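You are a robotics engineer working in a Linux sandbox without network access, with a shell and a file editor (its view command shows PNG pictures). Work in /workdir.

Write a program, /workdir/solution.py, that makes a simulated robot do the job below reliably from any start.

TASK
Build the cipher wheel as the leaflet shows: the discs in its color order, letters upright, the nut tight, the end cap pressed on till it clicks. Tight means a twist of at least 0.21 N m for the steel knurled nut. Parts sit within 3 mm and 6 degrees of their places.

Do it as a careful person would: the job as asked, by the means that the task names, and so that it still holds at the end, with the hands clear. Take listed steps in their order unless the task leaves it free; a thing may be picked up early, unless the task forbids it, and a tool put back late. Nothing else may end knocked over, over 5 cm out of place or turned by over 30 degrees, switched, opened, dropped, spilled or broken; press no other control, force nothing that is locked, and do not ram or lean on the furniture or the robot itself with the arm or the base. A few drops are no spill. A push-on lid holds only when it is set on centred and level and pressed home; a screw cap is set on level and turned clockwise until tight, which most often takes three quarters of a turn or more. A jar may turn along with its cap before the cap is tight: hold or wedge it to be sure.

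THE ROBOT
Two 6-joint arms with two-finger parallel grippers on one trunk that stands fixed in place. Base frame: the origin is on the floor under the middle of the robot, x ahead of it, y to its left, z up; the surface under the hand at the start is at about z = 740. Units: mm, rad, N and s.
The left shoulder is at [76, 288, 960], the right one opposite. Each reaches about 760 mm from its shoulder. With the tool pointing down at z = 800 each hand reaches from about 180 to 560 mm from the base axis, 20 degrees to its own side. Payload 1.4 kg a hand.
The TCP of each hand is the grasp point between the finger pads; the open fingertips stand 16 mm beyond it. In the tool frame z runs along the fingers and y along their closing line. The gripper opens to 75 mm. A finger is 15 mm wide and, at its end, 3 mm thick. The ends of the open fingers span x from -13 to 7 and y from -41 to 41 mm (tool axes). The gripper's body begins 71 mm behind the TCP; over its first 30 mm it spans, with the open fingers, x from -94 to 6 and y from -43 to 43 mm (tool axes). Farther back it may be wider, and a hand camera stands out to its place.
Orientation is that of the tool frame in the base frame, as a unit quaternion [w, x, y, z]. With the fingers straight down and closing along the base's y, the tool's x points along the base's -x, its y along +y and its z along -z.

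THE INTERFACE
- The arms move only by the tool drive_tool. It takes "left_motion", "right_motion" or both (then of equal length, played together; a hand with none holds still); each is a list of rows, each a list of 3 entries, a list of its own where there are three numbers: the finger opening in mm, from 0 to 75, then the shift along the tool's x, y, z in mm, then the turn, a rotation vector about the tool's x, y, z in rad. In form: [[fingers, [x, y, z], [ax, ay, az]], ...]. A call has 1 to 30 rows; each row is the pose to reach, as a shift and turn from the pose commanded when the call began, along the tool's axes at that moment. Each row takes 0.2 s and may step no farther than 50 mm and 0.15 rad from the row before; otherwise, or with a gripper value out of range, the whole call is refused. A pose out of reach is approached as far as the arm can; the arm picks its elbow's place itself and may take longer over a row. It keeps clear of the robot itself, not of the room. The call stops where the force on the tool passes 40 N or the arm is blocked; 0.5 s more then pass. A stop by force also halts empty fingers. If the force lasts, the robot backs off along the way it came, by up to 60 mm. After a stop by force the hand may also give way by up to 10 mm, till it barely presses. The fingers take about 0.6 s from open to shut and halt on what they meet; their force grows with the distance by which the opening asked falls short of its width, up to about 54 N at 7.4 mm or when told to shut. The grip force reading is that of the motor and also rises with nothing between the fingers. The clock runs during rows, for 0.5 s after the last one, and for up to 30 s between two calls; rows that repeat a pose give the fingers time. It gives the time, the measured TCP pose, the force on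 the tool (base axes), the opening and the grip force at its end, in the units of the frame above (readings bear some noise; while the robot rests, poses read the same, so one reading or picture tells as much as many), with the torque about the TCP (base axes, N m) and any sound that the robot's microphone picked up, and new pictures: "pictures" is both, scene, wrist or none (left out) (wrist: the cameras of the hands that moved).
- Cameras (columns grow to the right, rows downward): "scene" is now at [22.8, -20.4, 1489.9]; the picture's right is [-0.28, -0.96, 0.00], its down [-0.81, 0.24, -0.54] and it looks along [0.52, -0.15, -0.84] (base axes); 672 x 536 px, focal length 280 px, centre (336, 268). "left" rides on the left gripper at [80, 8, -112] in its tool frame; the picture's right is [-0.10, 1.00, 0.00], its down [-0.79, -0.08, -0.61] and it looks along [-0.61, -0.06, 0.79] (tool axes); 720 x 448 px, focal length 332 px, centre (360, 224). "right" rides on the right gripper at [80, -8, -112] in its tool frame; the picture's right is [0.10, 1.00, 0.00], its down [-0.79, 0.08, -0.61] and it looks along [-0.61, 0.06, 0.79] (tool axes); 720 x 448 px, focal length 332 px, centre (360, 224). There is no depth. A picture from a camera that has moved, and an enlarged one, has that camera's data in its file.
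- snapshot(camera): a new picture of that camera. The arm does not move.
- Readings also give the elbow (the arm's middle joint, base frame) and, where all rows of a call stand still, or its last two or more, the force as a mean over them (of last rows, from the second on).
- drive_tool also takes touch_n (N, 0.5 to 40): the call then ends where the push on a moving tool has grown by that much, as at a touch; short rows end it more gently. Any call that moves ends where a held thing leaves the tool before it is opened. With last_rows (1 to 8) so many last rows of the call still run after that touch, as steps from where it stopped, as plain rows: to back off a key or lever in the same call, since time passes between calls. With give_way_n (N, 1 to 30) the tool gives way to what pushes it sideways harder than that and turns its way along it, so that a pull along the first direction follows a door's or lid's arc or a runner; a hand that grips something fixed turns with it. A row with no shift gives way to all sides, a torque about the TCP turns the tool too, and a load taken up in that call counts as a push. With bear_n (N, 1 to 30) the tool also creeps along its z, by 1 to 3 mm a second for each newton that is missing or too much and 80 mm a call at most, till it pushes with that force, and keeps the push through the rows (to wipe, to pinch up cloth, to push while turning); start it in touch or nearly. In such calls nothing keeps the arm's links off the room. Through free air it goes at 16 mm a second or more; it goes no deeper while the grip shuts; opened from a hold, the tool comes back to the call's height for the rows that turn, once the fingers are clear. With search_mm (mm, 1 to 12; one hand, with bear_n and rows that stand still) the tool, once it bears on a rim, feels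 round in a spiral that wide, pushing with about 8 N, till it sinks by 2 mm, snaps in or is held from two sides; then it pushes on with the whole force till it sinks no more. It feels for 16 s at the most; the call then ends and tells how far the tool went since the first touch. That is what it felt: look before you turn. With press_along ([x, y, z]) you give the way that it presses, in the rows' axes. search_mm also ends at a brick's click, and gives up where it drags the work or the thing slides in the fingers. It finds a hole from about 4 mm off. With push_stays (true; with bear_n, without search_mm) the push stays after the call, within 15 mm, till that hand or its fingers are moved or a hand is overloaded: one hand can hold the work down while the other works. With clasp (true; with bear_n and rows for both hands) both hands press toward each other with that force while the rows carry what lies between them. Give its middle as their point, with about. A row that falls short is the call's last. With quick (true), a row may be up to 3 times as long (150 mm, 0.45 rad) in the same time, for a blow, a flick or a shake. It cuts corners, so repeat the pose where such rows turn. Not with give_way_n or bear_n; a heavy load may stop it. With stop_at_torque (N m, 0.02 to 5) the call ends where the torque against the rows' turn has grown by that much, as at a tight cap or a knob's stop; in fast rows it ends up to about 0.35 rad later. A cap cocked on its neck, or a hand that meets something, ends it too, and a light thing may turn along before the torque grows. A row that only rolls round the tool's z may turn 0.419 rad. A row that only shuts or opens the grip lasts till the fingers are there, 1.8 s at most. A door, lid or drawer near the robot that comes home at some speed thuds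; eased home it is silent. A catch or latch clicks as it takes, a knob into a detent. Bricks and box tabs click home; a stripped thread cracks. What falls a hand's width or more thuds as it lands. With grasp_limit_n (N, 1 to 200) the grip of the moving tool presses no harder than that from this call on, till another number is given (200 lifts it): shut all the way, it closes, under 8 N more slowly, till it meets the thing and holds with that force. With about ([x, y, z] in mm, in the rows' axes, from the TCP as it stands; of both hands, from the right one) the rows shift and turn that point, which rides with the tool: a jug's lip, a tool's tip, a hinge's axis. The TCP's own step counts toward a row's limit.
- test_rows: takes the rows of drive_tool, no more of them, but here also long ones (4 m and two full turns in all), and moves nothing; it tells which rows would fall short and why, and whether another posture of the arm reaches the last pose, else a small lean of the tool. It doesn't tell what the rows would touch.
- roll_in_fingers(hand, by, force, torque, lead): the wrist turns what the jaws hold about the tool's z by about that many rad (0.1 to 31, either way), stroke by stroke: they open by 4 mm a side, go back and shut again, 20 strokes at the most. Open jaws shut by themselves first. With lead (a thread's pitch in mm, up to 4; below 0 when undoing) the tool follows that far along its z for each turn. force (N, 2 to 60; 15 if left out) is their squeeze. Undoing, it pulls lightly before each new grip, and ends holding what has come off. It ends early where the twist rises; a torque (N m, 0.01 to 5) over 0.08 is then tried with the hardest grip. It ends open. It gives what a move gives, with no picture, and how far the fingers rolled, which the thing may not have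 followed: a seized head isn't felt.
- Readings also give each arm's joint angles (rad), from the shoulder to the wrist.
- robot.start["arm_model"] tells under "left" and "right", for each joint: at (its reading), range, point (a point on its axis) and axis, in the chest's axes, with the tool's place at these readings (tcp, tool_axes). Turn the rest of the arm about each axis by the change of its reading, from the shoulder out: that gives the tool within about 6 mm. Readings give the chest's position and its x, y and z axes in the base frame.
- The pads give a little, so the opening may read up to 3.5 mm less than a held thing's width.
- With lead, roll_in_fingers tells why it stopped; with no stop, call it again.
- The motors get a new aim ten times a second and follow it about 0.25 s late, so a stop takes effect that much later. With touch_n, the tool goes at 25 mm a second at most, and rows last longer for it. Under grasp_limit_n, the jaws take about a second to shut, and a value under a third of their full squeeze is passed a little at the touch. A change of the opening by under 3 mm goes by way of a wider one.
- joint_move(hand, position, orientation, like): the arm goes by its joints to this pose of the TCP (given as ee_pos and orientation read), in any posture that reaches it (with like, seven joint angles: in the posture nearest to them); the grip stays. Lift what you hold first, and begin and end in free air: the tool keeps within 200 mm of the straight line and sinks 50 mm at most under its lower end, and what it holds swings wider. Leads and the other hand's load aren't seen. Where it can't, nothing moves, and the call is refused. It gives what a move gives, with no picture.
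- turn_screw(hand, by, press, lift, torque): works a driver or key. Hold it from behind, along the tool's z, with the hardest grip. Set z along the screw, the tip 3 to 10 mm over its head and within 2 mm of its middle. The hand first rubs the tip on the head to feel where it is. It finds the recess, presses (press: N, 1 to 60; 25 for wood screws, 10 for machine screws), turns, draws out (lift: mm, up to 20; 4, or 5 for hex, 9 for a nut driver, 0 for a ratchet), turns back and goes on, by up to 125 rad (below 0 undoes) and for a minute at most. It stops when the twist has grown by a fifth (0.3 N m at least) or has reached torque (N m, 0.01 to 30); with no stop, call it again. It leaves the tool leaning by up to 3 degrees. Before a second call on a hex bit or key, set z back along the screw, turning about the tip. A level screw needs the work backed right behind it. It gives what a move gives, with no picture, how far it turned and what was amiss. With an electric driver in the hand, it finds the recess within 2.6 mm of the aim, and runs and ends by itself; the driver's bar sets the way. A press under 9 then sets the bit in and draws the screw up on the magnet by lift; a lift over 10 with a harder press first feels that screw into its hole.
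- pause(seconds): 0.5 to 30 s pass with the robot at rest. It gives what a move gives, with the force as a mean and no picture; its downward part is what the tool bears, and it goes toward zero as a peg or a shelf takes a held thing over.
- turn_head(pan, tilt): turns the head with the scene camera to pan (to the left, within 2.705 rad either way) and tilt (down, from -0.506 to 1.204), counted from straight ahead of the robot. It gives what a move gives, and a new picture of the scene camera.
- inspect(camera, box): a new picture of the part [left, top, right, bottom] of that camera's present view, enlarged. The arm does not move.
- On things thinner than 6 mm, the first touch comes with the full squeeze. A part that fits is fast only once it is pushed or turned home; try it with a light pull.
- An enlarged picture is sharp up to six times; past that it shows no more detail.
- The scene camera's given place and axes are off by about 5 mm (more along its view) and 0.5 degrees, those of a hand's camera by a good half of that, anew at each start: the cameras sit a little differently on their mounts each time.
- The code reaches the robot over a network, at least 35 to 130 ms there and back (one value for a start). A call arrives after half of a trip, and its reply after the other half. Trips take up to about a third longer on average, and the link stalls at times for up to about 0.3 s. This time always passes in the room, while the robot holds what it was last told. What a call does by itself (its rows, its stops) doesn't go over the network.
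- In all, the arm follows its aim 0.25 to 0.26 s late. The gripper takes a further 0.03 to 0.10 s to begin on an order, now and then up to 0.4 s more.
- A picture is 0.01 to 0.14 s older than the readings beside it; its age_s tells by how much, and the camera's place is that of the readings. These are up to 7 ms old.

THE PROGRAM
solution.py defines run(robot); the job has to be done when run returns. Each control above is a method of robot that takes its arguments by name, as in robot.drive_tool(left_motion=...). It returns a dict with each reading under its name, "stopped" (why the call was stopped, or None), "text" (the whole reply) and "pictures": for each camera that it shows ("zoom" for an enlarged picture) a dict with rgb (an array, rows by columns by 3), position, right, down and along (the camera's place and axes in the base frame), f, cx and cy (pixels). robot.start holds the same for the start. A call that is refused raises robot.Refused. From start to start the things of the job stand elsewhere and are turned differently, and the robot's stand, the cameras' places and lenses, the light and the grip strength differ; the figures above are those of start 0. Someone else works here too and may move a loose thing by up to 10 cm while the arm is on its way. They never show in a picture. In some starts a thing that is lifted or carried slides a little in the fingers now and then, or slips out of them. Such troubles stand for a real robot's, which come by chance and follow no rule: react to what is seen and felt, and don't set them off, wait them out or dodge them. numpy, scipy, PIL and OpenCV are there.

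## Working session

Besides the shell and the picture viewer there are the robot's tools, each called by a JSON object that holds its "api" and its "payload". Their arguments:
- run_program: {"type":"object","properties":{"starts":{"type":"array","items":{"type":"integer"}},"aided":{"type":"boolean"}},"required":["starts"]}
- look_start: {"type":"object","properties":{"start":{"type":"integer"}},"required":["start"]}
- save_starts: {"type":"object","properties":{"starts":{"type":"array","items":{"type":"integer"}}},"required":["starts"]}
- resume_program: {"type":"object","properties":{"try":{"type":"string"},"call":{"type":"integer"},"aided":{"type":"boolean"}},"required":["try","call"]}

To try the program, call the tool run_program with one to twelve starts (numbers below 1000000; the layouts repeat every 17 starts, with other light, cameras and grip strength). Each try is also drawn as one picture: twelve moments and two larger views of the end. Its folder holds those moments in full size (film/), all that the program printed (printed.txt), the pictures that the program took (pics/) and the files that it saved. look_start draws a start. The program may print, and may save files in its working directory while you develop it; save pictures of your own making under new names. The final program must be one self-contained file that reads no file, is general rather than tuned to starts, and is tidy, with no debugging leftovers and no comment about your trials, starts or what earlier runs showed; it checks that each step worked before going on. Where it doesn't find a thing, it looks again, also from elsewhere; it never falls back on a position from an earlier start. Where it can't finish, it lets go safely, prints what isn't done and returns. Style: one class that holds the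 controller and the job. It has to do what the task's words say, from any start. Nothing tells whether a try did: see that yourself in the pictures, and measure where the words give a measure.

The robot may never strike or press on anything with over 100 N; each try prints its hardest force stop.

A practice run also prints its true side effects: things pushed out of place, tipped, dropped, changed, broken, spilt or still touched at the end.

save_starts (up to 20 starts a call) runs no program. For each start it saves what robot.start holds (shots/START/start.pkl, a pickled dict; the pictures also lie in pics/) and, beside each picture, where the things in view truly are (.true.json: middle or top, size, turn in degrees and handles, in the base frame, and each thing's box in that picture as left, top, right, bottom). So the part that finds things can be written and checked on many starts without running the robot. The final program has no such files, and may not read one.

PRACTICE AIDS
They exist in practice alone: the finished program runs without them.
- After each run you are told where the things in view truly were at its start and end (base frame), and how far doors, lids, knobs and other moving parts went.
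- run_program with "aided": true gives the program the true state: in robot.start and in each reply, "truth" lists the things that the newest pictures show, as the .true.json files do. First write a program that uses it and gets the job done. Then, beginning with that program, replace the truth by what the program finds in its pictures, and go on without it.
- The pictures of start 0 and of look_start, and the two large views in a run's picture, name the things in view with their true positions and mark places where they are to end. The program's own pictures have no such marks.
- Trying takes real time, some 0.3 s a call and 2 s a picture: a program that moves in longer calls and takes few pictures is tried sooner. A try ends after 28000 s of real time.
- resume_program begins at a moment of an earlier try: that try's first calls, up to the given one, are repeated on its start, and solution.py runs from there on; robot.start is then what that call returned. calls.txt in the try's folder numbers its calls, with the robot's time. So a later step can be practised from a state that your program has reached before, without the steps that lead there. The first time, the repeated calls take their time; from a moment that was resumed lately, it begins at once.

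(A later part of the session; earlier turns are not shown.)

{"api": "run_program", "payload": {"starts": [3000,3001,3002,3003,3004,3005], "aided": true}}

```text
start 3000: the program ran to its end; ended at 709 s after 222 calls; force stops 0; side effects: none; picture: runs/026_start3000/film.png
truly, at the start (base frame, mm): green iron foot middle [567.0, -45.0, 810.0], turned -52.0 degrees; blue cipher disc middle [373.0, -86.0, 746.0], turned 165.0 degrees; yellow cipher disc middle [587.0, 189.0, 746.0], turned 124.0 degrees; red cipher disc middle [410.0, -182.0, 746.0], turned 79.0 degrees; white cipher disc middle [412.0, -260.0, 746.0], turned -95.0 degrees; purple cipher disc middle [612.0, 75.0, 746.0], turned 151.0 degrees; orange cipher disc middle [493.0, -217.0, 746.0], turned 103.0 degrees; teal cipher disc middle [424.0, 87.0, 746.0], turned -13.0 degrees; brass post middle [606.0, -164.0, 799.0], turned 71.0 degrees; brass post middle [590.0, -209.0, 799.0], turned 71.0 degrees; maple bridge middle [453.0, -83.0, 745.0], turned -101.0 degrees; steel knurled nut middle [518.0, 60.0, 747.0], turned -94.0 degrees; white end cap middle [441.0, 145.0, 750.0], turned -76.0 degrees; red stamp handle middle [410.0, 420.0, 768.0], turned -90.0 degrees; letter block middle [425.0, 550.0, 756.0], turned -90.0 degrees; letter frame middle [474.0, 420.0, 765.0], turned -90.0 degrees
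truly, at the end (base frame, mm): green iron foot middle [455.0, -19.0, 810.0], turned -51.0 degrees; blue cipher disc middle [373.0, -86.0, 746.0], turned 165.0 degrees; yellow cipher disc middle [588.0, 190.0, 746.0], turned 122.0 degrees; red cipher disc middle [410.0, -182.0, 746.0], turned 79.0 degrees; white cipher disc middle [412.0, -260.0, 746.0], turned -95.0 degrees; purple cipher disc middle [612.0, 75.0, 746.0], turned 151.0 degrees; orange cipher disc middle [493.0, -217.0, 746.0], turned 103.0 degrees; teal cipher disc middle [424.0, 87.0, 746.0], turned -13.0 degrees; brass post middle [431.0, 13.0, 800.0], turned 81.0 degrees; brass post middle [481.0, -50.0, 800.0], turned 75.0 degrees; maple bridge middle [456.0, -18.0, 848.0], turned 129.0 degrees; steel knurled nut middle [456.0, -19.0, 860.0], turned -119.0 degrees; white end cap middle [441.0, 145.0, 750.0], turned -76.0 degrees; red stamp handle middle [410.0, 420.0, 768.0], turned -90.0 degrees; letter block middle [425.0, 550.0, 756.0], turned -90.0 degrees; cipher leaflet middle [481.0, -538.0, 873.0], turned -89.0 degrees
truly, parts that move: hole punch lever turns from 0 (shut) to 27 (open) degrees: -0 at the start, -0 to -0 on the way, -0 at the end; crayon case lid turns from 0 (shut) to 115 (open) degrees: -0 at the start, -0 to -0 on the way, -0 at the end
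Trying to put on the first post: the first post has slipped out of the fingers.
Trying to put on the first post: the fingers do not get down beside the first post.
Trying to put on the first post: the first post has slipped out of the fingers.
Trying to put on the first post: the fingers do not get down beside the first post.
Trying to put on the second post: the second post has slipped out of the fingers.
The cipher wheel is built.

start 3001: the program ran to its end; ended at 659 s after 196 calls; force stops 0; side effects: none; picture: runs/026_start3001/film.png
truly, at the start (base frame, mm): green iron foot middle [477.0, 2.0, 810.0], turned 7.0 degrees; blue cipher disc middle [272.0, -180.0, 746.0], turned -93.0 degrees; yellow cipher disc middle [518.0, 212.0, 746.0], turned 65.0 degrees; red cipher disc middle [301.0, 163.0, 746.0], turned -120.0 degrees; white cipher disc middle [344.0, -171.0, 746.0], turned -86.0 degrees; purple cipher disc middle [519.0, 104.0, 746.0], turned -124.0 degrees; orange cipher disc middle [337.0, -84.0, 746.0], turned -169.0 degrees; teal cipher disc middle [374.0, 249.0, 746.0], turned 89.0 degrees; brass post middle [427.0, -119.0, 799.0], turned 80.0 degrees; brass post middle [419.0, -166.0, 799.0], turned 80.0 degrees; maple bridge middle [434.0, 147.0, 745.0], turned -98.0 degrees; steel knurled nut middle [264.0, 266.0, 747.0], turned 167.0 degrees; white end cap middle [493.0, 325.0, 750.0], turned 76.0 degrees; post holder middle [423.0, -143.0, 748.0], turned -100.0 degrees; brass thumb nut middle [375.0, 344.0, 747.0], turned 90.0 degrees; brass thumb nut middle [355.0, 398.0, 747.0], turned 90.0 degrees
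truly, at the end (base frame, mm): green iron foot middle [412.0, -5.0, 810.0], turned 6.0 degrees; blue cipher disc middle [272.0, -180.0, 746.0], turned -93.0 degrees; yellow cipher disc middle [518.0, 212.0, 746.0], turned 65.0 degrees; red cipher disc middle [301.0, 163.0, 746.0], turned -120.0 degrees; white cipher disc middle [344.0, -171.0, 746.0], turned -86.0 degrees; purple cipher disc middle [519.0, 104.0, 746.0], turned -124.0 degrees; orange cipher disc middle [337.0, -84.0, 746.0], turned -169.0 degrees; teal cipher disc middle [374.0, 249.0, 746.0], turned 89.0 degrees; brass post middle [452.0, -1.0, 800.0], turned 149.0 degrees; brass post middle [373.0, -10.0, 800.0], turned 39.0 degrees; maple bridge middle [413.0, -6.0, 848.0], turned 6.0 degrees; steel knurled nut middle [412.0, -5.0, 860.0], turned 73.0 degrees; white end cap middle [493.0, 325.0, 750.0], turned 76.0 degrees; red stamp handle middle [310.0, 520.0, 768.0], turned -90.0 degrees; cipher leaflet middle [396.0, -439.0, 873.0], turned -90.0 degrees; brass thumb nut middle [355.0, 398.0, 747.0], turned 90.0 degrees
truly, parts that move: crayon case lid turns from 0 (shut) to 115 (open) degrees: -0 at the start, -0 to -0 on the way, -0 at the end; hole punch lever turns from 0 (shut) to 27 (open) degrees: -0 at the start, -0 to -0 on the way, -0 at the end
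Trying to put on the first post: the first post has slipped out of the fingers.
Trying to put on the second post: the second post has slipped out of the fingers.
Trying to put on the second post: the second post has slipped out of the fingers.
The cipher wheel is built.

start 3002: the program ran to its end; ended at 526 s after 169 calls; force stops 0; side effects: none; picture: runs/026_start3002/film.png
truly, at the start (base frame, mm): green iron foot middle [485.0, -5.0, 810.0], turned -90.0 degrees; blue cipher disc middle [359.0, 86.0, 746.0], turned 117.0 degrees; yellow cipher disc middle [545.0, 228.0, 746.0], turned -164.0 degrees; red cipher disc middle [440.0, 115.0, 746.0], turned -176.0 degrees; white cipher disc middle [441.0, -136.0, 746.0], turned -129.0 degrees; purple cipher disc middle [548.0, 133.0, 746.0], turned -15.0 degrees; orange cipher disc middle [366.0, -170.0, 746.0], turned -14.0 degrees; teal cipher disc middle [370.0, 179.0, 746.0], turned 171.0 degrees; brass post middle [515.0, -133.0, 799.0], turned 84.0 degrees; brass post middle [510.0, -181.0, 799.0], turned 84.0 degrees; maple bridge middle [363.0, -25.0, 745.0], turned -132.0 degrees; steel knurled nut middle [557.0, 56.0, 747.0], turned -90.0 degrees; white end cap middle [365.0, 251.0, 750.0], turned -178.0 degrees; post holder middle [513.0, -157.0, 748.0], turned -96.0 degrees; brass thumb nut middle [425.0, 294.0, 747.0], turned 90.0 degrees; brass thumb nut middle [405.0, 348.0, 747.0], turned 90.0 degrees
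truly, at the end (base frame, mm): green iron foot middle [395.0, -18.0, 810.0], turned -92.0 degrees; blue cipher disc middle [359.0, 86.0, 746.0], turned 117.0 degrees; yellow cipher disc middle [545.0, 228.0, 746.0], turned -164.0 degrees; red cipher disc middle [440.0, 115.0, 746.0], turned -176.0 degrees; white cipher disc middle [441.0, -136.0, 746.0], turned -129.0 degrees; purple cipher disc middle [548.0, 133.0, 746.0], turned -15.0 degrees; orange cipher disc middle [366.0, -170.0, 746.0], turned -14.0 degrees; teal cipher disc middle [370.0, 179.0, 746.0], turned 171.0 degrees; brass post middle [393.0, -58.0, 800.0], turned -140.0 degrees; brass post middle [396.0, 22.0, 800.0], turned 169.0 degrees; maple bridge middle [394.0, -18.0, 848.0], turned -92.0 degrees; steel knurled nut middle [395.0, -18.0, 860.0], turned -114.0 degrees; white end cap middle [365.0, 251.0, 750.0], turned -178.0 degrees; red stamp handle middle [360.0, 470.0, 768.0], turned -90.0 degrees; cipher leaflet middle [436.0, -472.0, 873.0], turned -96.0 degrees; brass thumb nut middle [405.0, 348.0, 747.0], turned 90.0 degrees
truly, parts that move: hole punch lever turns from 0 (shut) to 27 (open) degrees: -0 at the start, -0 to -0 on the way, -0 at the end; crayon case lid turns from 0 (shut) to 115 (open) degrees: -0 at the start, -0 to -0 on the way, -0 at the end
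Trying to put on the first post: the first post has slipped out of the fingers.
Trying to put on the second post: the second post has slipped out of the fingers.
The cipher wheel is built.

start 3003: the program ran to its end; ended at 1018 s after 148 calls; force stops 0; side effects: none; picture: runs/026_start3003/film.png
truly, at the start (base frame, mm): green iron foot middle [391.0, -45.0, 810.0], turned -93.0 degrees; blue cipher disc middle [275.0, -270.0, 746.0], turned -146.0 degrees; yellow cipher disc middle [246.0, 156.0, 746.0], turned 6.0 degrees; red cipher disc middle [343.0, 103.0, 746.0], turned 110.0 degrees; white cipher disc middle [345.0, -164.0, 746.0], turned 97.0 degrees; purple cipher disc middle [365.0, 178.0, 746.0], turned -87.0 degrees; orange cipher disc middle [256.0, -170.0, 746.0], turned -168.0 degrees; teal cipher disc middle [455.0, 134.0, 746.0], turned 59.0 degrees; brass post middle [408.0, -199.0, 799.0], turned 88.0 degrees; brass post middle [407.0, -247.0, 799.0], turned 88.0 degrees; maple bridge middle [285.0, 0.0, 745.0], turned -87.0 degrees; steel knurled nut middle [228.0, 31.0, 747.0], turned 42.0 degrees; white end cap middle [422.0, -138.0, 750.0], turned -82.0 degrees; post holder middle [408.0, -223.0, 748.0], turned -92.0 degrees; brass thumb nut middle [325.0, 244.0, 747.0], turned 90.0 degrees; hole punch lever middle [552.0, -350.0, 795.0], turned to -0.0 degrees (shut 0.0, open 27.0)
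truly, at the end (base frame, mm): green iron foot middle [391.0, -45.0, 810.0], turned -93.0 degrees; blue cipher disc middle [275.0, -270.0, 746.0], turned -146.0 degrees; yellow cipher disc middle [246.0, 156.0, 746.0], turned 6.0 degrees; red cipher disc middle [343.0, 103.0, 746.0], turned 110.0 degrees; white cipher disc middle [345.0, -164.0, 746.0], turned 97.0 degrees; purple cipher disc middle [365.0, 178.0, 746.0], turned -87.0 degrees; orange cipher disc middle [256.0, -170.0, 746.0], turned -168.0 degrees; teal cipher disc middle [455.0, 134.0, 746.0], turned 59.0 degrees; brass post middle [411.0, -199.0, 799.0], turned 94.0 degrees; brass post middle [342.0, -238.0, 747.0], turned 66.0 degrees; maple bridge middle [285.0, 0.0, 745.0], turned -87.0 degrees; steel knurled nut middle [228.0, 31.0, 747.0], turned 42.0 degrees; white end cap middle [422.0, -138.0, 750.0], turned -82.0 degrees; cipher leaflet middle [319.0, -536.0, 873.0], turned -88.0 degrees; red stamp handle middle [260.0, 420.0, 768.0], turned -90.0 degrees; letter block middle [275.0, 550.0, 756.0], turned -90.0 degrees
truly, parts that move: hole punch lever turns from 0 (shut) to 27 (open) degrees: -0 at the start, -0 to -0 on the way, -0 at the end
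Trying to put on the first post: the first post has slipped out of the fingers.
Trying to put on the first post: the first post is not to be seen.
Trying to put on the first post: the first post is not to be seen.
Trying to put on the first post: the first post is not where it was seen.
Trying to put on the first post: the first post is not to be seen.
Trying to put on the first post: the first post is not to be seen.
Trying to put on the first post: the first post is not to be seen.
Not done: put on the first post; put on the second post; put on the bridge; put on the nut; tighten the nut; press on the end cap.

start 3004: the program ran to its end; ended at 574 s after 195 calls; force stops 0; side effects: none; picture: runs/026_start3004/film.png
truly, at the start (base frame, mm): green iron foot middle [414.0, 14.0, 810.0], turned -16.0 degrees; blue cipher disc middle [257.0, -117.0, 746.0], turned 67.0 degrees; yellow cipher disc middle [377.0, 323.0, 746.0], turned -19.0 degrees; red cipher disc middle [215.0, 298.0, 746.0], turned -163.0 degrees; white cipher disc middle [188.0, 73.0, 746.0], turned 162.0 degrees; purple cipher disc middle [408.0, 128.0, 746.0], turned -118.0 degrees; orange cipher disc middle [284.0, 131.0, 746.0], turned 18.0 degrees; teal cipher disc middle [288.0, 236.0, 746.0], turned 99.0 degrees; brass post middle [398.0, -118.0, 799.0], turned 80.0 degrees; brass post middle [390.0, -165.0, 799.0], turned 80.0 degrees; maple bridge middle [294.0, 2.0, 745.0], turned 102.0 degrees; steel knurled nut middle [217.0, 137.0, 747.0], turned 92.0 degrees; white end cap middle [224.0, 232.0, 750.0], turned -16.0 degrees; brass thumb nut middle [275.0, 344.0, 747.0], turned 90.0 degrees; letter block middle [330.0, 390.0, 756.0], turned -87.0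 degrees; post holder middle [394.0, -141.0, 748.0], turned -100.0 degrees
truly, at the end (base frame, mm): green iron foot middle [414.0, 14.0, 810.0], turned -16.0 degrees; blue cipher disc middle [257.0, -117.0, 746.0], turned 67.0 degrees; yellow cipher disc middle [377.0, 323.0, 746.0], turned -19.0 degrees; red cipher disc middle [215.0, 298.0, 746.0], turned -163.0 degrees; white cipher disc middle [188.0, 73.0, 746.0], turned 162.0 degrees; purple cipher disc middle [408.0, 128.0, 746.0], turned -118.0 degrees; orange cipher disc middle [284.0, 131.0, 746.0], turned 18.0 degrees; teal cipher disc middle [288.0, 236.0, 746.0], turned 99.0 degrees; brass post middle [453.0, 3.0, 800.0], turned 87.0 degrees; brass post middle [376.0, 25.0, 800.0], turned 132.0 degrees; maple bridge middle [414.0, 14.0, 848.0], turned 164.0 degrees; steel knurled nut middle [217.0, 137.0, 747.0], turned 92.0 degrees; white end cap middle [224.0, 232.0, 750.0], turned -16.0 degrees; cipher leaflet middle [341.0, -421.0, 873.0], turned -88.0 degrees; red stamp handle middle [210.0, 520.0, 768.0], turned -90.0 degrees; brass thumb nut middle [255.0, 398.0, 747.0], turned 90.0 degrees
truly, parts that move: crayon case lid turns from 0 (shut) to 115 (open) degrees: -0 at the start, -0 to -0 on the way, -0 at the end; hole punch lever turns from 0 (shut) to 27 (open) degrees: -0 at the start, -0 to -0 on the way, -0 at the end
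Trying to put on the first post: the first post has slipped out of the fingers.
Trying to put on the bridge: the bridge has slipped out of the fingers.
Trying to put on the nut: the fingers do not get down beside the nut.
Trying to put on the nut: the fingers do not get down beside the nut.
Trying to put on the nut: the fingers do not get down beside the nut.
Trying to put on the nut: the fingers do not get down beside the nut.
Trying to put on the nut: the fingers do not get down beside the nut.
Trying to put on the nut: the fingers do not get down beside the nut.
Trying to put on the nut: the fingers do not get down beside the nut.
Not done: put on the nut; tighten the nut; press on the end cap.

start 3005: the program ran to its end; ended at 609 s after 194 calls; force stops 0; side effects: none; picture: runs/026_start3005/film.png
truly, at the start (base frame, mm): green iron foot middle [567.0, 57.0, 810.0], turned 1.0 degrees; blue cipher disc middle [423.0, 12.0, 746.0], turned -15.0 degrees; yellow cipher disc middle [433.0, 87.0, 746.0], turned -10.0 degrees; red cipher disc middle [428.0, 191.0, 746.0], turned -159.0 degrees; white cipher disc middle [460.0, -72.0, 746.0], turned -157.0 degrees; purple cipher disc middle [555.0, 191.0, 746.0], turned -111.0 degrees; orange cipher disc middle [366.0, -67.0, 746.0], turned -32.0 degrees; teal cipher disc middle [399.0, 279.0, 746.0], turned -8.0 degrees; brass post middle [553.0, -29.0, 799.0], turned 72.0 degrees; brass post middle [538.0, -75.0, 799.0], turned 72.0 degrees; maple bridge middle [337.0, 39.0, 745.0], turned 108.0 degrees; steel knurled nut middle [348.0, 144.0, 747.0], turned -34.0 degrees; white end cap middle [307.0, -145.0, 750.0], turned -66.0 degrees; brass thumb nut middle [425.0, 344.0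, 747.0], turned 90.0 degrees; cipher leaflet middle [426.0, -402.0, 873.0], turned -97.0 degrees; brass thumb nut middle [405.0, 398.0, 747.0], turned 90.0 degrees
truly, at the end (base frame, mm): green iron foot middle [342.0, 131.0, 810.0], turned 0.0 degrees; blue cipher disc middle [424.0, 11.0, 746.0], turned -14.0 degrees; yellow cipher disc middle [433.0, 87.0, 746.0], turned -10.0 degrees; red cipher disc middle [428.0, 191.0, 746.0], turned -159.0 degrees; white cipher disc middle [460.0, -72.0, 746.0], turned -157.0 degrees; purple cipher disc middle [555.0, 191.0, 746.0], turned -111.0 degrees; orange cipher disc middle [366.0, -67.0, 746.0], turned -32.0 degrees; teal cipher disc middle [399.0, 279.0, 746.0], turned -8.0 degrees; brass post middle [504.0, -22.0, 756.0], turned -118.0 degrees; brass post middle [382.0, 131.0, 800.0], turned 143.0 degrees; maple bridge middle [516.0, 293.0, 745.0], turned 179.0 degrees; steel knurled nut middle [348.0, 227.0, 747.0], turned -100.0 degrees; white end cap middle [307.0, -145.0, 750.0], turned -66.0 degrees; red stamp handle middle [360.0, 520.0, 768.0], turned -90.0 degrees; cipher leaflet middle [444.0, -404.0, 873.0], turned -100.0 degrees; brass thumb nut middle [405.0, 398.0, 747.0], turned 90.0 degrees
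truly, parts that move: crayon case lid turns from 0 (shut) to 115 (open) degrees: -0 at the start, -0 to -0 on the way, -0 at the end; hole punch lever turns from 0 (shut) to 27 (open) degrees: -0 at the start, -0 to -0 on the way, -0 at the end
Trying to set the foot within reach: the nut has slipped out of the fingers.
Trying to put on the second post: the second post has slipped out of the fingers.
Trying to put on the second post: the post holder is not where it was seen.
Trying to put on the second post: the post holder is not to be seen.
Trying to put on the second post: the post holder is not where it was seen.
Trying to put on the second post: the post holder is not to be seen.
Trying to put on the second post: the post holder is not to be seen.
Trying to put on the second post: the post holder is not to be seen.
Not done: put on the second post; put on the bridge; put on the nut; tighten the nut; press on the end cap.
```

```bash
cd /workdir; ls; wc -l src/*; ls runs | tail -20
```

```text
__pycache__
dev
mk.sh
pics
runs
shots
solution.py
src
src_v0
src_v1
src_v2
src_v3
src_v4
src_v5
src_v6
src_v7
start0
tools
view
    87 src/a_head.py
   336 src/b_vision.py
   263 src/c_find.py
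   168 src/d_plan.py
   956 src/e_job.py
   135 src/z_dev.py
  1945 total
024_start55
024_start56
024_start57
024_start59
024_start63
024_start67
024_start69
024_start70
025_start3000
025_start3001
025_start3002
025_start3003
025_start3004
025_start3005
026_start3000
026_start3001
026_start3002
026_start3003
026_start3004
026_start3005
```

```bash
cd /workdir; cat src/a_head.py src/b_vision.py
```

```text
"""Builds the cipher wheel with two arms: discs, posts, bridge, nut and end cap on the foot.

The head camera finds the parts. A hand camera then measures each part before it is grasped, and
again, together with the foot, before it is set on. Lengths are in mm, angles in rad. A tool pose
is the vector (x, y, z, yaw, tilt, side); a part's origin is the middle of its underside.
"""
import math
from collections import namedtuple
from functools import partial
from itertools import product
from types import SimpleNamespace

import cv2
import numpy as np
from scipy import ndimage
from scipy.spatial import ConvexHull, cKDTree
from scipy.spatial.transform import Rotation

DEGREE = math.pi / 180
UP = np.array([0.0, 0.0, 1.0])
TABLE = 740.0
SIDE = {"left": 1, "right": -1}

# The leaflet's order of the discs, from the foot up.
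DISC_ORDER = ("blue", "yellow", "red", "white", "purple", "orange", "teal")

# Hue, hue tolerance, saturation range and brightness range of the surfaces.
COLOURS = {
    "blue": (216, 18, 0.40, 1.0, 0.10, 1.0),
    "yellow": (50, 11, 0.40, 1.0, 0.25, 1.0),
    "red": (3, 8, 0.42, 1.0, 0.20, 1.0),
    "white": (0, 180, 0.0, 0.25, 0.35, 1.0),
    "purple": (272, 25, 0.28, 1.0, 0.12, 1.0),
    "orange": (27, 8, 0.68, 1.0, 0.20, 1.0),
    "teal": (177, 16, 0.40, 1.0, 0.20, 1.0),
    "steel": (0, 180, 0.0, 0.27, 0.10, 1.0),
    "maple": (47, 14, 0.15, 0.56, 0.30, 1.0),
    "green": (128, 48, 0.12, 0.60, 0.06, 0.60),
    "brass": (36, 20, 0.70, 1.0, 0.10, 1.0),
    "gold": (42, 9, 0.45, 1.0, 0.15, 1.0),
    "grey": (0, 180, 0.0, 0.32, 0.12, 0.75),
}

# An upright cylinder (size: radius) or box (size: half length, half width), centred at x on the
# part's long axis. Holes in its top are (x, radius); bevel rounds its (lower, upper) rim; bands are
# the colours of its side, from the bottom up.
Solid = namedtuple("Solid", "low high size colour x holes bevel bands", defaults=(0.0, (), (0.0, 0.0), ()))

PLATE_TOP, AXLE_TOP, DISC_HEIGHT, TENON, POST_SPAN, HOLDER_SPAN = 16.6, 140.5, 12.0, 9.6, 40.0, 24.0
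PLATE = Solid(0, PLATE_TOP, (60, 40), "green", holes=((-POST_SPAN, 4), (POST_SPAN, 4)))
HOLDER = Solid(0, 16, (45, 17), "grey", holes=((-HOLDER_SPAN, 4), (HOLDER_SPAN, 4)))
DISC = Solid(0, DISC_HEIGHT, (24,), None, holes=((0, 4.3),), bevel=(1.0, 1.0))
BRIDGE = Solid(0, 10, (52, 12), "maple", holes=((-POST_SPAN, 4.3), (0, 4.3), (POST_SPAN, 4.3)))
NUT = Solid(3.4, 14, (14.4,), "steel", holes=((0, 4.4),))
CAP = Solid(0, 20, (7.7,), "white", bevel=(0.0, 6.8))
POST = (Solid(TENON, 95.6, (6.8,), "brass"), Solid(0, TENON, (3.9,), None, bevel=(3.0, 0.0)),
        Solid(95.6, 106.3, (3.9,), "gold", bevel=(0.0, 3.0)))
# What shows of a post that stands in a hole.
SET_POST = (POST[0], POST[2]._replace(colour=None))
POST_MIDDLE = 52.6 * UP
# The leaflet stands like a tent: its printed leaf, how that leans, and how far the prop reaches behind the ridge.
LEAF, LEAF_SLOPE, LEAF_PROP = Solid(-1, 0, (153, 210), "white"), 60 * DEGREE, 42.0

# Heights above the foot's underside.
POST_SEAT, BRIDGE_SEAT, THREAD_BOTTOM, NUT_SEAT, THREAD_TOP, CAP_SEAT = 7.0, 103.4, 110.4, 113.4, 120.5, 131.0
# The axle would meet the palm if a disc were carried lower; from here it slides down.
DISC_RELEASE = 66.0
# The nut is let go just above the thread: in a firm grip, it would jolt the foot as it takes.
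NUT_RELEASE = THREAD_TOP + 6
# A part arrives this far above where it goes in.
HOVER = 18.0
# A part that leans more than this is grasped across its slope.
ASLANT = 0.2
NUT_LEAD = 1.25
# In N m: the twist that counts as tight, and what the wrist's friction adds to its reading.
NUT_TWIST, WRIST_FRICTION = 0.21, 0.07

# Points of the tool: the middle of the pads near their ends, the ends' corners, and corners of the open hand.
PAD = np.array([-2.0, 0.0, 10.0])
FINGERTIPS = np.array([[6.0, 0.0, 16.0], [-8.0, 0.0, 16.0]])
HAND = np.array([(x, sign * y, z) for sign in (-1, 1) for x, y, z in (
    (7, 42, 16), (-13, 42, 16), (7, 50, -14), (-28, 50, -14), (7, 62, -28), (-60, 64, -28), (-94, 64, -66),
    (112, 32, -98), (112, 32, -140))], float)
# The hand camera's place, and the angle between the fingers and its line of sight to their ends.
CAMERA, CAMERA_SLANT = np.array([80.0, 0.0, -112.0]), 32 * DEGREE
# The front and the top of the robot's stand.
STAND_FRONT, STAND_TOP = 166.0, 856.0


# ---------------------------------------------------------------- geometry

def turned(vector):
    return Rotation.from_rotvec(vector).as_matrix()


def unit(vectors):
    return vectors / np.maximum(np.linalg.norm(vectors, axis=-1, keepdims=True), 1e-9)


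def wrapped(angle, period=2 * math.pi):
    return (angle + period / 2) % period - period / 2


def grid(*axes):
    return np.stack(np.meshgrid(*axes, indexing="ij"), -1).reshape(-1, len(axes)).astype(float)


def spread(half, step):
    return np.arange(-(half // step), half // step + 1) * float(step)


def shortfall(values, wanted):
    return np.maximum(1 - values / wanted, 0) ** 2


def frame(origin, yaw=0.0, axes=None):
    return SimpleNamespace(origin=np.array(origin, float), axes=turned(yaw * UP) if axes is None else axes)


def to_world(place, points):
    return place.origin + np.asarray(points, float) @ place.axes.T


def to_local(place, points):
    return (np.asarray(points, float) - place.origin) @ place.axes


def placed_in(place, inner):
    """The place of something that is given in another place's axes."""
    return frame(to_world(place, inner.origin), axes=place.axes @ inner.axes)


def seen_from(place, other):
    return frame(to_local(place, other.origin), axes=place.axes.T @ other.axes)


def yaw_of(place):
    return math.atan2(-place.axes[0, 1], place.axes[1, 1])


def lean_of(place):
    return math.acos(min(place.axes[2, 2], 1.0))


def moved(solids, height, x=0.0):
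    return [s._replace(low=s.low + height, high=s.high + height, x=s.x + x) for s in solids]


def box_distance(*excess):
    """Signed distance from a box, given how far the points lie outside it along each axis."""
    outside = np.sqrt(sum(np.maximum(e, 0) ** 2 for e in excess))
    return outside + np.minimum(np.maximum.reduce(excess), 0)


def solid_distance(solid, points):
    x, y, z = points[..., 0] - solid.x, points[..., 1], points[..., 2]
    height = np.maximum(solid.low - z, z - solid.high)
    if len(solid.size) == 2:
        return box_distance(abs(x) - solid.size[0], abs(y) - solid.size[1], height)
    bevel = np.where(z > (solid.low + solid.high) / 2, solid.bevel[1], solid.bevel[0])
    return box_distance(np.hypot(x, y) - solid.size[0] + bevel, height + bevel) - bevel


def circle(x, z, radius, angles=np.linspace(0, 2 * math.pi, 49)):
    return np.stack(np.broadcast_arrays(x + radius * np.cos(angles), radius * np.sin(angles), z), -1)


def outline(solid, z):
    if len(solid.size) == 1:
        return [circle(solid.x, z, solid.size[0])]
    a, b = solid.size
    corners = np.array([[a, b, z], [-a, b, z], [-a, -b, z], [a, -b, z], [a, b, z]]) + [solid.x, 0, 0]
    return [corners[i:i + 2] for i in range(4)]


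def along(lines, spacing):
    """Evenly spaced points on the lines, and the lines' directions there."""
    points, tangents = [], []
    for line in lines:
        run = np.r_[0, np.cumsum(np.linalg.norm(np.diff(line, axis=0), axis=1))]
        count = max(2 if len(line) == 2 else 7, round(run[-1] / spacing))
        at = (np.arange(count) + 0.5) * run[-1] / count
        before, after = (np.stack([np.interp(at + d, run, c) for c in line.T], -1) for d in (-0.2, 0.2))
        points.append((before + after) / 2)
        tangents.append(unit(after - before))
    return np.vstack(points), np.vstack(tangents)


def edge_lines(solid, eye):
    """The lines on which a solid shows edges to the eye; with no eye, those of its top face."""
    holes = [circle(solid.x + x, solid.high, radius) for x, radius in solid.holes]
    if eye is None:
        return outline(solid, solid.high - solid.bevel[1]) + holes
    if len(solid.size) == 2:
        top, bottom = outline(solid, solid.high), outline(solid, solid.low)
        return top + bottom + holes + [np.array([a[0], b[0]]) for a, b in zip(top, bottom)]
    radius, (lower, upper) = solid.size[0], solid.bevel
    towards, distance = math.atan2(eye[1], eye[0] - solid.x), math.hypot(eye[1], eye[0] - solid.x)
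    half = math.acos(min(radius / max(distance, 1e-3), 0.99))
    near, far = towards + np.linspace(-half, half, 25), towards + np.linspace(half, 2 * math.pi - half, 25)
    lines = [circle(solid.x, np.array([solid.low + lower, solid.high - upper]), radius, a) for a in near[[0, -1]]]
    for angles, z, bevel in ((near, solid.low + lower, lower), (far, solid.high - upper, upper)):
        slope = np.arctan2(radius - distance * np.cos(angles - towards), eye[2] - z)
        lines.append(circle(solid.x, z + bevel * np.sin(slope), radius - bevel + bevel * np.cos(slope), angles))
    if upper < radius / 2:
        lines.append(circle(solid.x, solid.high - upper, radius, near))
    seams = np.linspace(solid.low, solid.high, len(solid.bands) + 1)[1:-1]
    return lines + holes + [circle(solid.x, z, radius, near) for z in seams]


def unhidden(points, eye, solids):
    rays = np.float32(points[:, None] + unit(eye - points)[:, None] * np.r_[1:12:1.5, 12:150:4][:, None])
    return np.all([solid_distance(solid, rays).min(1) > -0.25 for solid in solids], axis=0)


def face_points(solid):
    """Points of a solid that show its colour."""
    if len(solid.size) == 2:
        return grid(np.linspace(-0.85, 0.85, 6) * solid.size[0] + solid.x,
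                    np.array([-0.6, 0.6]) * solid.size[1], [solid.high])
    if solid.holes:
        return circle(solid.x, solid.high, 0.62 * solid.size[0], np.arange(10) * math.pi / 5)
    return grid([solid.x], [0], np.linspace(0.7 * solid.low + 0.3 * solid.high, solid.high - 3, 6))


def surface_points(solids, spacing=7.0):
    points = []
    for solid in solids:
        ring = along(outline(solid, 0), min(spacing, solid.size[0]))[0]
        points += [ring + z * UP for z in np.arange(solid.high, solid.low, -spacing)]
        points.append((ring + [solid.x, 0, 0])[::2] / 2 + solid.high * UP)
    return np.vstack(points)


# ---------------------------------------------------------------- pictures

def make_view(picture):
    """A picture with its camera, its colours and the direction of its edges.

    clear marks the pixels that can be used; screens lists (solids, place) of things that may hide others.
    """
    left, _, right = np.linalg.svd(np.array([picture["right"], picture["down"], picture["along"]], float).T)
    rgb = np.asarray(picture["rgb"], np.float32) / 255
    lab = cv2.GaussianBlur(cv2.cvtColor(rgb, cv2.COLOR_RGB2Lab), (0, 0), 0.7)
    gx, gy = cv2.Sobel(lab, cv2.CV_32F, 1, 0) / 8, cv2.Sobel(lab, cv2.CV_32F, 0, 1) / 8
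    xx, yy, xy = (gx * gx).sum(2), (gy * gy).sum(2), (gx * gy).sum(2)
    contrast = np.sqrt(xx + yy) + 1e-3
    grain = np.dstack([xx - yy, 2 * xy]) / (contrast * (contrast + 2.5))[..., None]
    return SimpleNamespace(
        origin=np.array(picture["position"], float), axes=left @ right, focal=picture["f"],
        centre=np.array([picture["cx"], picture["cy"]]) - 0.5, rgb=rgb, lab=lab, contrast=contrast,
        hsv=cv2.cvtColor(cv2.GaussianBlur(rgb, (0, 0), 1.0), cv2.COLOR_RGB2HSV), grain=grain,
        clear=np.pad(np.ones(np.subtract(contrast.shape, 4), np.uint8), 2), screens=[])


def project(view, points, shifts=None):
    """The pixels of the points; with shifts, one row of them for each shift."""
    local = to_local(view, points)
    if shifts is not None:
        local = (shifts @ view.axes).astype(np.float32)[:, None] + local.astype(np.float32)
    return view.centre.astype(local.dtype) + local[..., :2] * (view.focal / np.maximum(local[..., 2:], 1.0))


def on_level(view, pixels, z):
    rays = np.c_[(np.asarray(pixels, float) - view.centre) / view.focal, np.ones(len(pixels))] @ view.axes.T
    return view.origin + rays * (z - view.origin[2]) / np.minimum(rays[:, 2:], -0.05)


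def pixels_at(image, pixels):
    """The image's values at the nearest pixels, and zero outside it."""
    shape, count = pixels.shape[:-1], pixels.size // 2
    rows = np.resize(pixels.astype(np.float32, copy=False), (count // 1024 + 1, 1024, 2))
    values = cv2.remap(image, rows, None, cv2.INTER_NEAREST)
    return values.reshape(-1, *image.shape[2:])[:count].reshape(shape + image.shape[2:])


def paint_hull(image, view, points, value, margin=0):
    hull = cv2.convexHull(np.clip(project(view, points), -5000, 5000).astype(np.int32))
    cv2.fillConvexPoly(image, hull, value)
    if margin:
        cv2.polylines(image, [hull], True, value, 2 * margin)


def colour_match(hsv, colour):
    """How well the pixels fit the colour, from 0 to 1. Glare pales a colour and turns warm hues toward yellow."""
    hue, tolerance, least, most, darkest, brightest = COLOURS[colour]
    hues, saturations, values = np.moveaxis(hsv, -1, 0)
    glare = np.clip((values - 0.94) / 0.04, 0, 1)
    hues, paled = hues - glare * np.interp(hues, [10, 40, 62, 70], [0, 10, 10, 0]), 1 - 0.6 * glare
    excess = np.maximum.reduce([
        (abs(wrapped(hues - hue, 360)) - tolerance) / 5,
        (least * paled - saturations) / 0.1, (saturations - most * (1 if least else paled)) / 0.1,
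        (darkest - values) / 0.05, (values - brightest) / 0.1])
    return np.clip(1 - excess, 0, 1)


def edge_match(view, grain, points, tangents, shifts=np.zeros((1, 3))):
    """For each shift, how well the points lie on edges that run along their tangents, from -1 to 1."""
    pixels = project(view, points, shifts)
    du, dv = np.moveaxis(project(view, points + tangents, shifts) - pixels, -1, 0)
    found = pixels_at(grain, pixels)
    return ((found[..., 0] * (dv * dv - du * du) - found[..., 1] * 2 * du * dv) / (du * du + dv * dv + 1e-9)).mean(1)


def past_stand(eyes, points):
    """How far in front of the robot's stand the lines of sight pass."""
    share = np.clip((STAND_TOP - points[..., 2]) / np.maximum(eyes[..., 2] - points[..., 2], 1), 0, 1)
    return points[..., 0] + share * (eyes[..., 0] - points[..., 0]) - STAND_FRONT


def in_sight(view, points):
    seen = (pixels_at(view.clear, project(view, points)) > 0) & (past_stand(view.origin, points) > 3)
    for solids, place in view.screens:
        seen &= unhidden(to_local(place, points), to_local(place, view.origin), solids)
    return seen


def visible_edges(view, solids, place, pixel_spacing):
    """Points and tangents of the edges in view, and the share of them that lies in the clear picture."""
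    eye = to_local(place, view.origin)
    spacing = pixel_spacing * np.linalg.norm(eye - solids[0].high * UP) / view.focal
    points, tangents = along([line for solid in solids for line in edge_lines(solid, eye)], spacing)
    facing = unhidden(points, eye, solids)
    keep = facing & in_sight(view, to_world(place, points))
    return points[keep], tangents[keep], keep.sum() / max(facing.sum(), 1)


def shown_colour(view, solid, place):
    """How well the solid shows its colour; below zero for a disc that plainly shows another disc's."""
    points = to_world(place, face_points(solid))
    hsv = pixels_at(view.hsv, project(view, points[in_sight(view, points)]))
    if not len(hsv):
        return 0.0
    rivals = DISC_ORDER if solid.size == DISC.size else [solid.colour]
    scores = {colour: colour_match(hsv, colour).mean() for colour in rivals}
    return max(3 * scores[solid.colour] - 2 * max(scores.values()), -0.5)


def scan(view, solids, origins, yaws, count, apart, axes=np.eye(3), blur=2.0, top_only=False, least_colour=0.0):
    """The places, among all origins and yaws, at which the solids match the picture best."""
    if not len(origins):
        return []
    grain = cv2.GaussianBlur(view.grain, (0, 0), blur) * view.clear[..., None]
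    shade = (colour_match(view.hsv, solids[0].colour) * view.clear).astype(np.float32)
    scores = np.zeros((len(yaws), len(origins)))
    for score, yaw in zip(scores, yaws):
        place = frame(origins.mean(0), axes=axes @ turned(yaw * UP))
        if top_only:
            points, tangents = along(edge_lines(solids[0], None), sum(solids[0].size) / 6)
        else:
            points, tangents, _ = visible_edges(view, solids, place, 4)
            keep = slice(None, None, len(points) // 300 + 1)
            points, tangents = points[keep], tangents[keep]
        if not len(points):
            continue
        colour = pixels_at(shade, project(view, face_points(solids[0]) @ place.axes.T, origins)).mean(1)
        likely = colour >= least_colour
        if likely.any():
            score[likely] = 0.3 * colour[likely] + edge_match(
                view, grain, points @ place.axes.T, tangents @ place.axes.T, origins[likely])
    places, best = [], scores.max(0)
    while len(places) < count and best.max() > 0:
        k = best.argmax()
        places.append(frame(origins[k], axes=axes @ turned(yaws[scores[:, k].argmax()] * UP)))
        best[np.linalg.norm(origins - origins[k], axis=1) < apart] = 0
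    return places


def nearest_edges(view, pixels, normals, width):
    """The offset along each normal to the likeliest edge, and how far that edge can be trusted."""
    steps = np.arange(-math.ceil(2.5 * width) - 2, math.ceil(2.5 * width) + 2.1, 0.5)
    at = (pixels[:, None] + normals[:, None] * steps[:, None]).astype(np.float32)
    values = cv2.remap(view.lab, at[..., 0], at[..., 1], cv2.INTER_LINEAR, borderMode=cv2.BORDER_REPLICATE)
    slope, steps = np.linalg.norm(values[:, 4:] - values[:, :-4], axis=2), steps[2:-2]
    before, here, after = slope[:, :-2], slope[:, 1:-1], slope[:, 2:]
    trust = here ** 2 / (here ** 2 + 36) * (here >= before) * (here > after) * pixels_at(view.clear, at[:, 3:-3])
    best = np.argmax(trust * here ** 0.3 * np.exp(-(steps[1:-1] / (2 * width)) ** 2), axis=1)
    before, here, after, trust = (a[np.arange(len(best)), best] for a in (before, here, after, trust))
    return steps[1:-1][best] + 0.25 * (before - after) / np.minimum(before - 2 * here + after, -1e-6), trust


def fit_edges(view, edges, guess, doubt, start, widths, pivot=None, doubt_axes=np.eye(3)):
    """Moves a model from start until its edges lie on the picture's.

    doubt holds how far the guess may be off: three shifts, and three turns about the pivot, along
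    doubt_axes. The result carries its share of matched edges as quality.
    """
    doubt = np.array(doubt, float)
    pivot = np.zeros(3) if pivot is None else to_local(guess, pivot)
    place = frame(start.origin, axes=start.axes)
    place.quality = 0.0
    for width in widths if len(edges[0]) >= 8 else ():
        points, tangents, centre = to_world(place, edges[0]), edges[1] @ place.axes.T, to_world(place, pivot)
        pixels, depth = project(view, points), to_local(view, points)[:, 2:]
        normals = unit(project(view, points + 0.1 * tangents) - pixels)[:, ::-1] * [1, -1]
        offsets, trust = nearest_edges(view, pixels, normals, width)
        pull = np.c_[normals * view.focal, -(normals * (pixels - view.centre)).sum(1)] / depth @ view.axes.T
        jacobian = np.c_[pull @ doubt_axes, np.cross(points - centre, pull) @ doubt_axes] * doubt
        so_far = np.r_[(centre - to_world(guess, pivot)) @ doubt_axes,
                       Rotation.from_matrix(place.axes @ guess.axes.T).as_rotvec() @ doubt_axes] / doubt
        step = np.zeros(6)
        for scale in (1.5, 1, 0.7, 0.5, 0.5, 0.5):
            weights = trust / (1 + ((offsets - jacobian @ step) / (scale * width)) ** 2) ** 2 / width ** 2
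            information = jacobian.T @ (jacobian * weights[:, None]) + np.eye(6)
            step = np.linalg.solve(information, jacobian.T @ (weights * offsets) - so_far)
        place.axes = turned(doubt_axes @ (step * doubt)[3:]) @ place.axes
        place.origin = centre + doubt_axes @ (step * doubt)[:3] - place.axes @ pivot
        place.quality = float(np.mean(trust * (abs(offsets - jacobian @ step) < 1)))
    return place


def fit_solids(view, solids, guess, doubt, start, **options):
    """Fits the solids coarsely, then finely. The result tells how well its edges fit, and with colours, as match."""
    place = start
    for widths in ((3, 2, 1.4), (1.4, 1, 1)):
        points, tangents, share = visible_edges(view, solids, place, 3)
        place = fit_edges(view, (points, tangents), guess, doubt, place, widths, **options)
    place.edges = place.match = 0.0
    if place.quality:
        place.edges = edge_match(view, view.grain, to_world(place, points), tangents @ place.axes.T)[0]
        colours = np.mean([shown_colour(view, solid, place) for solid in solids if solid.colour])
        place.match = place.edges * (0.4 + 0.6 * colours) * min(1, 0.3 + 1.2 * share)
    return place
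```

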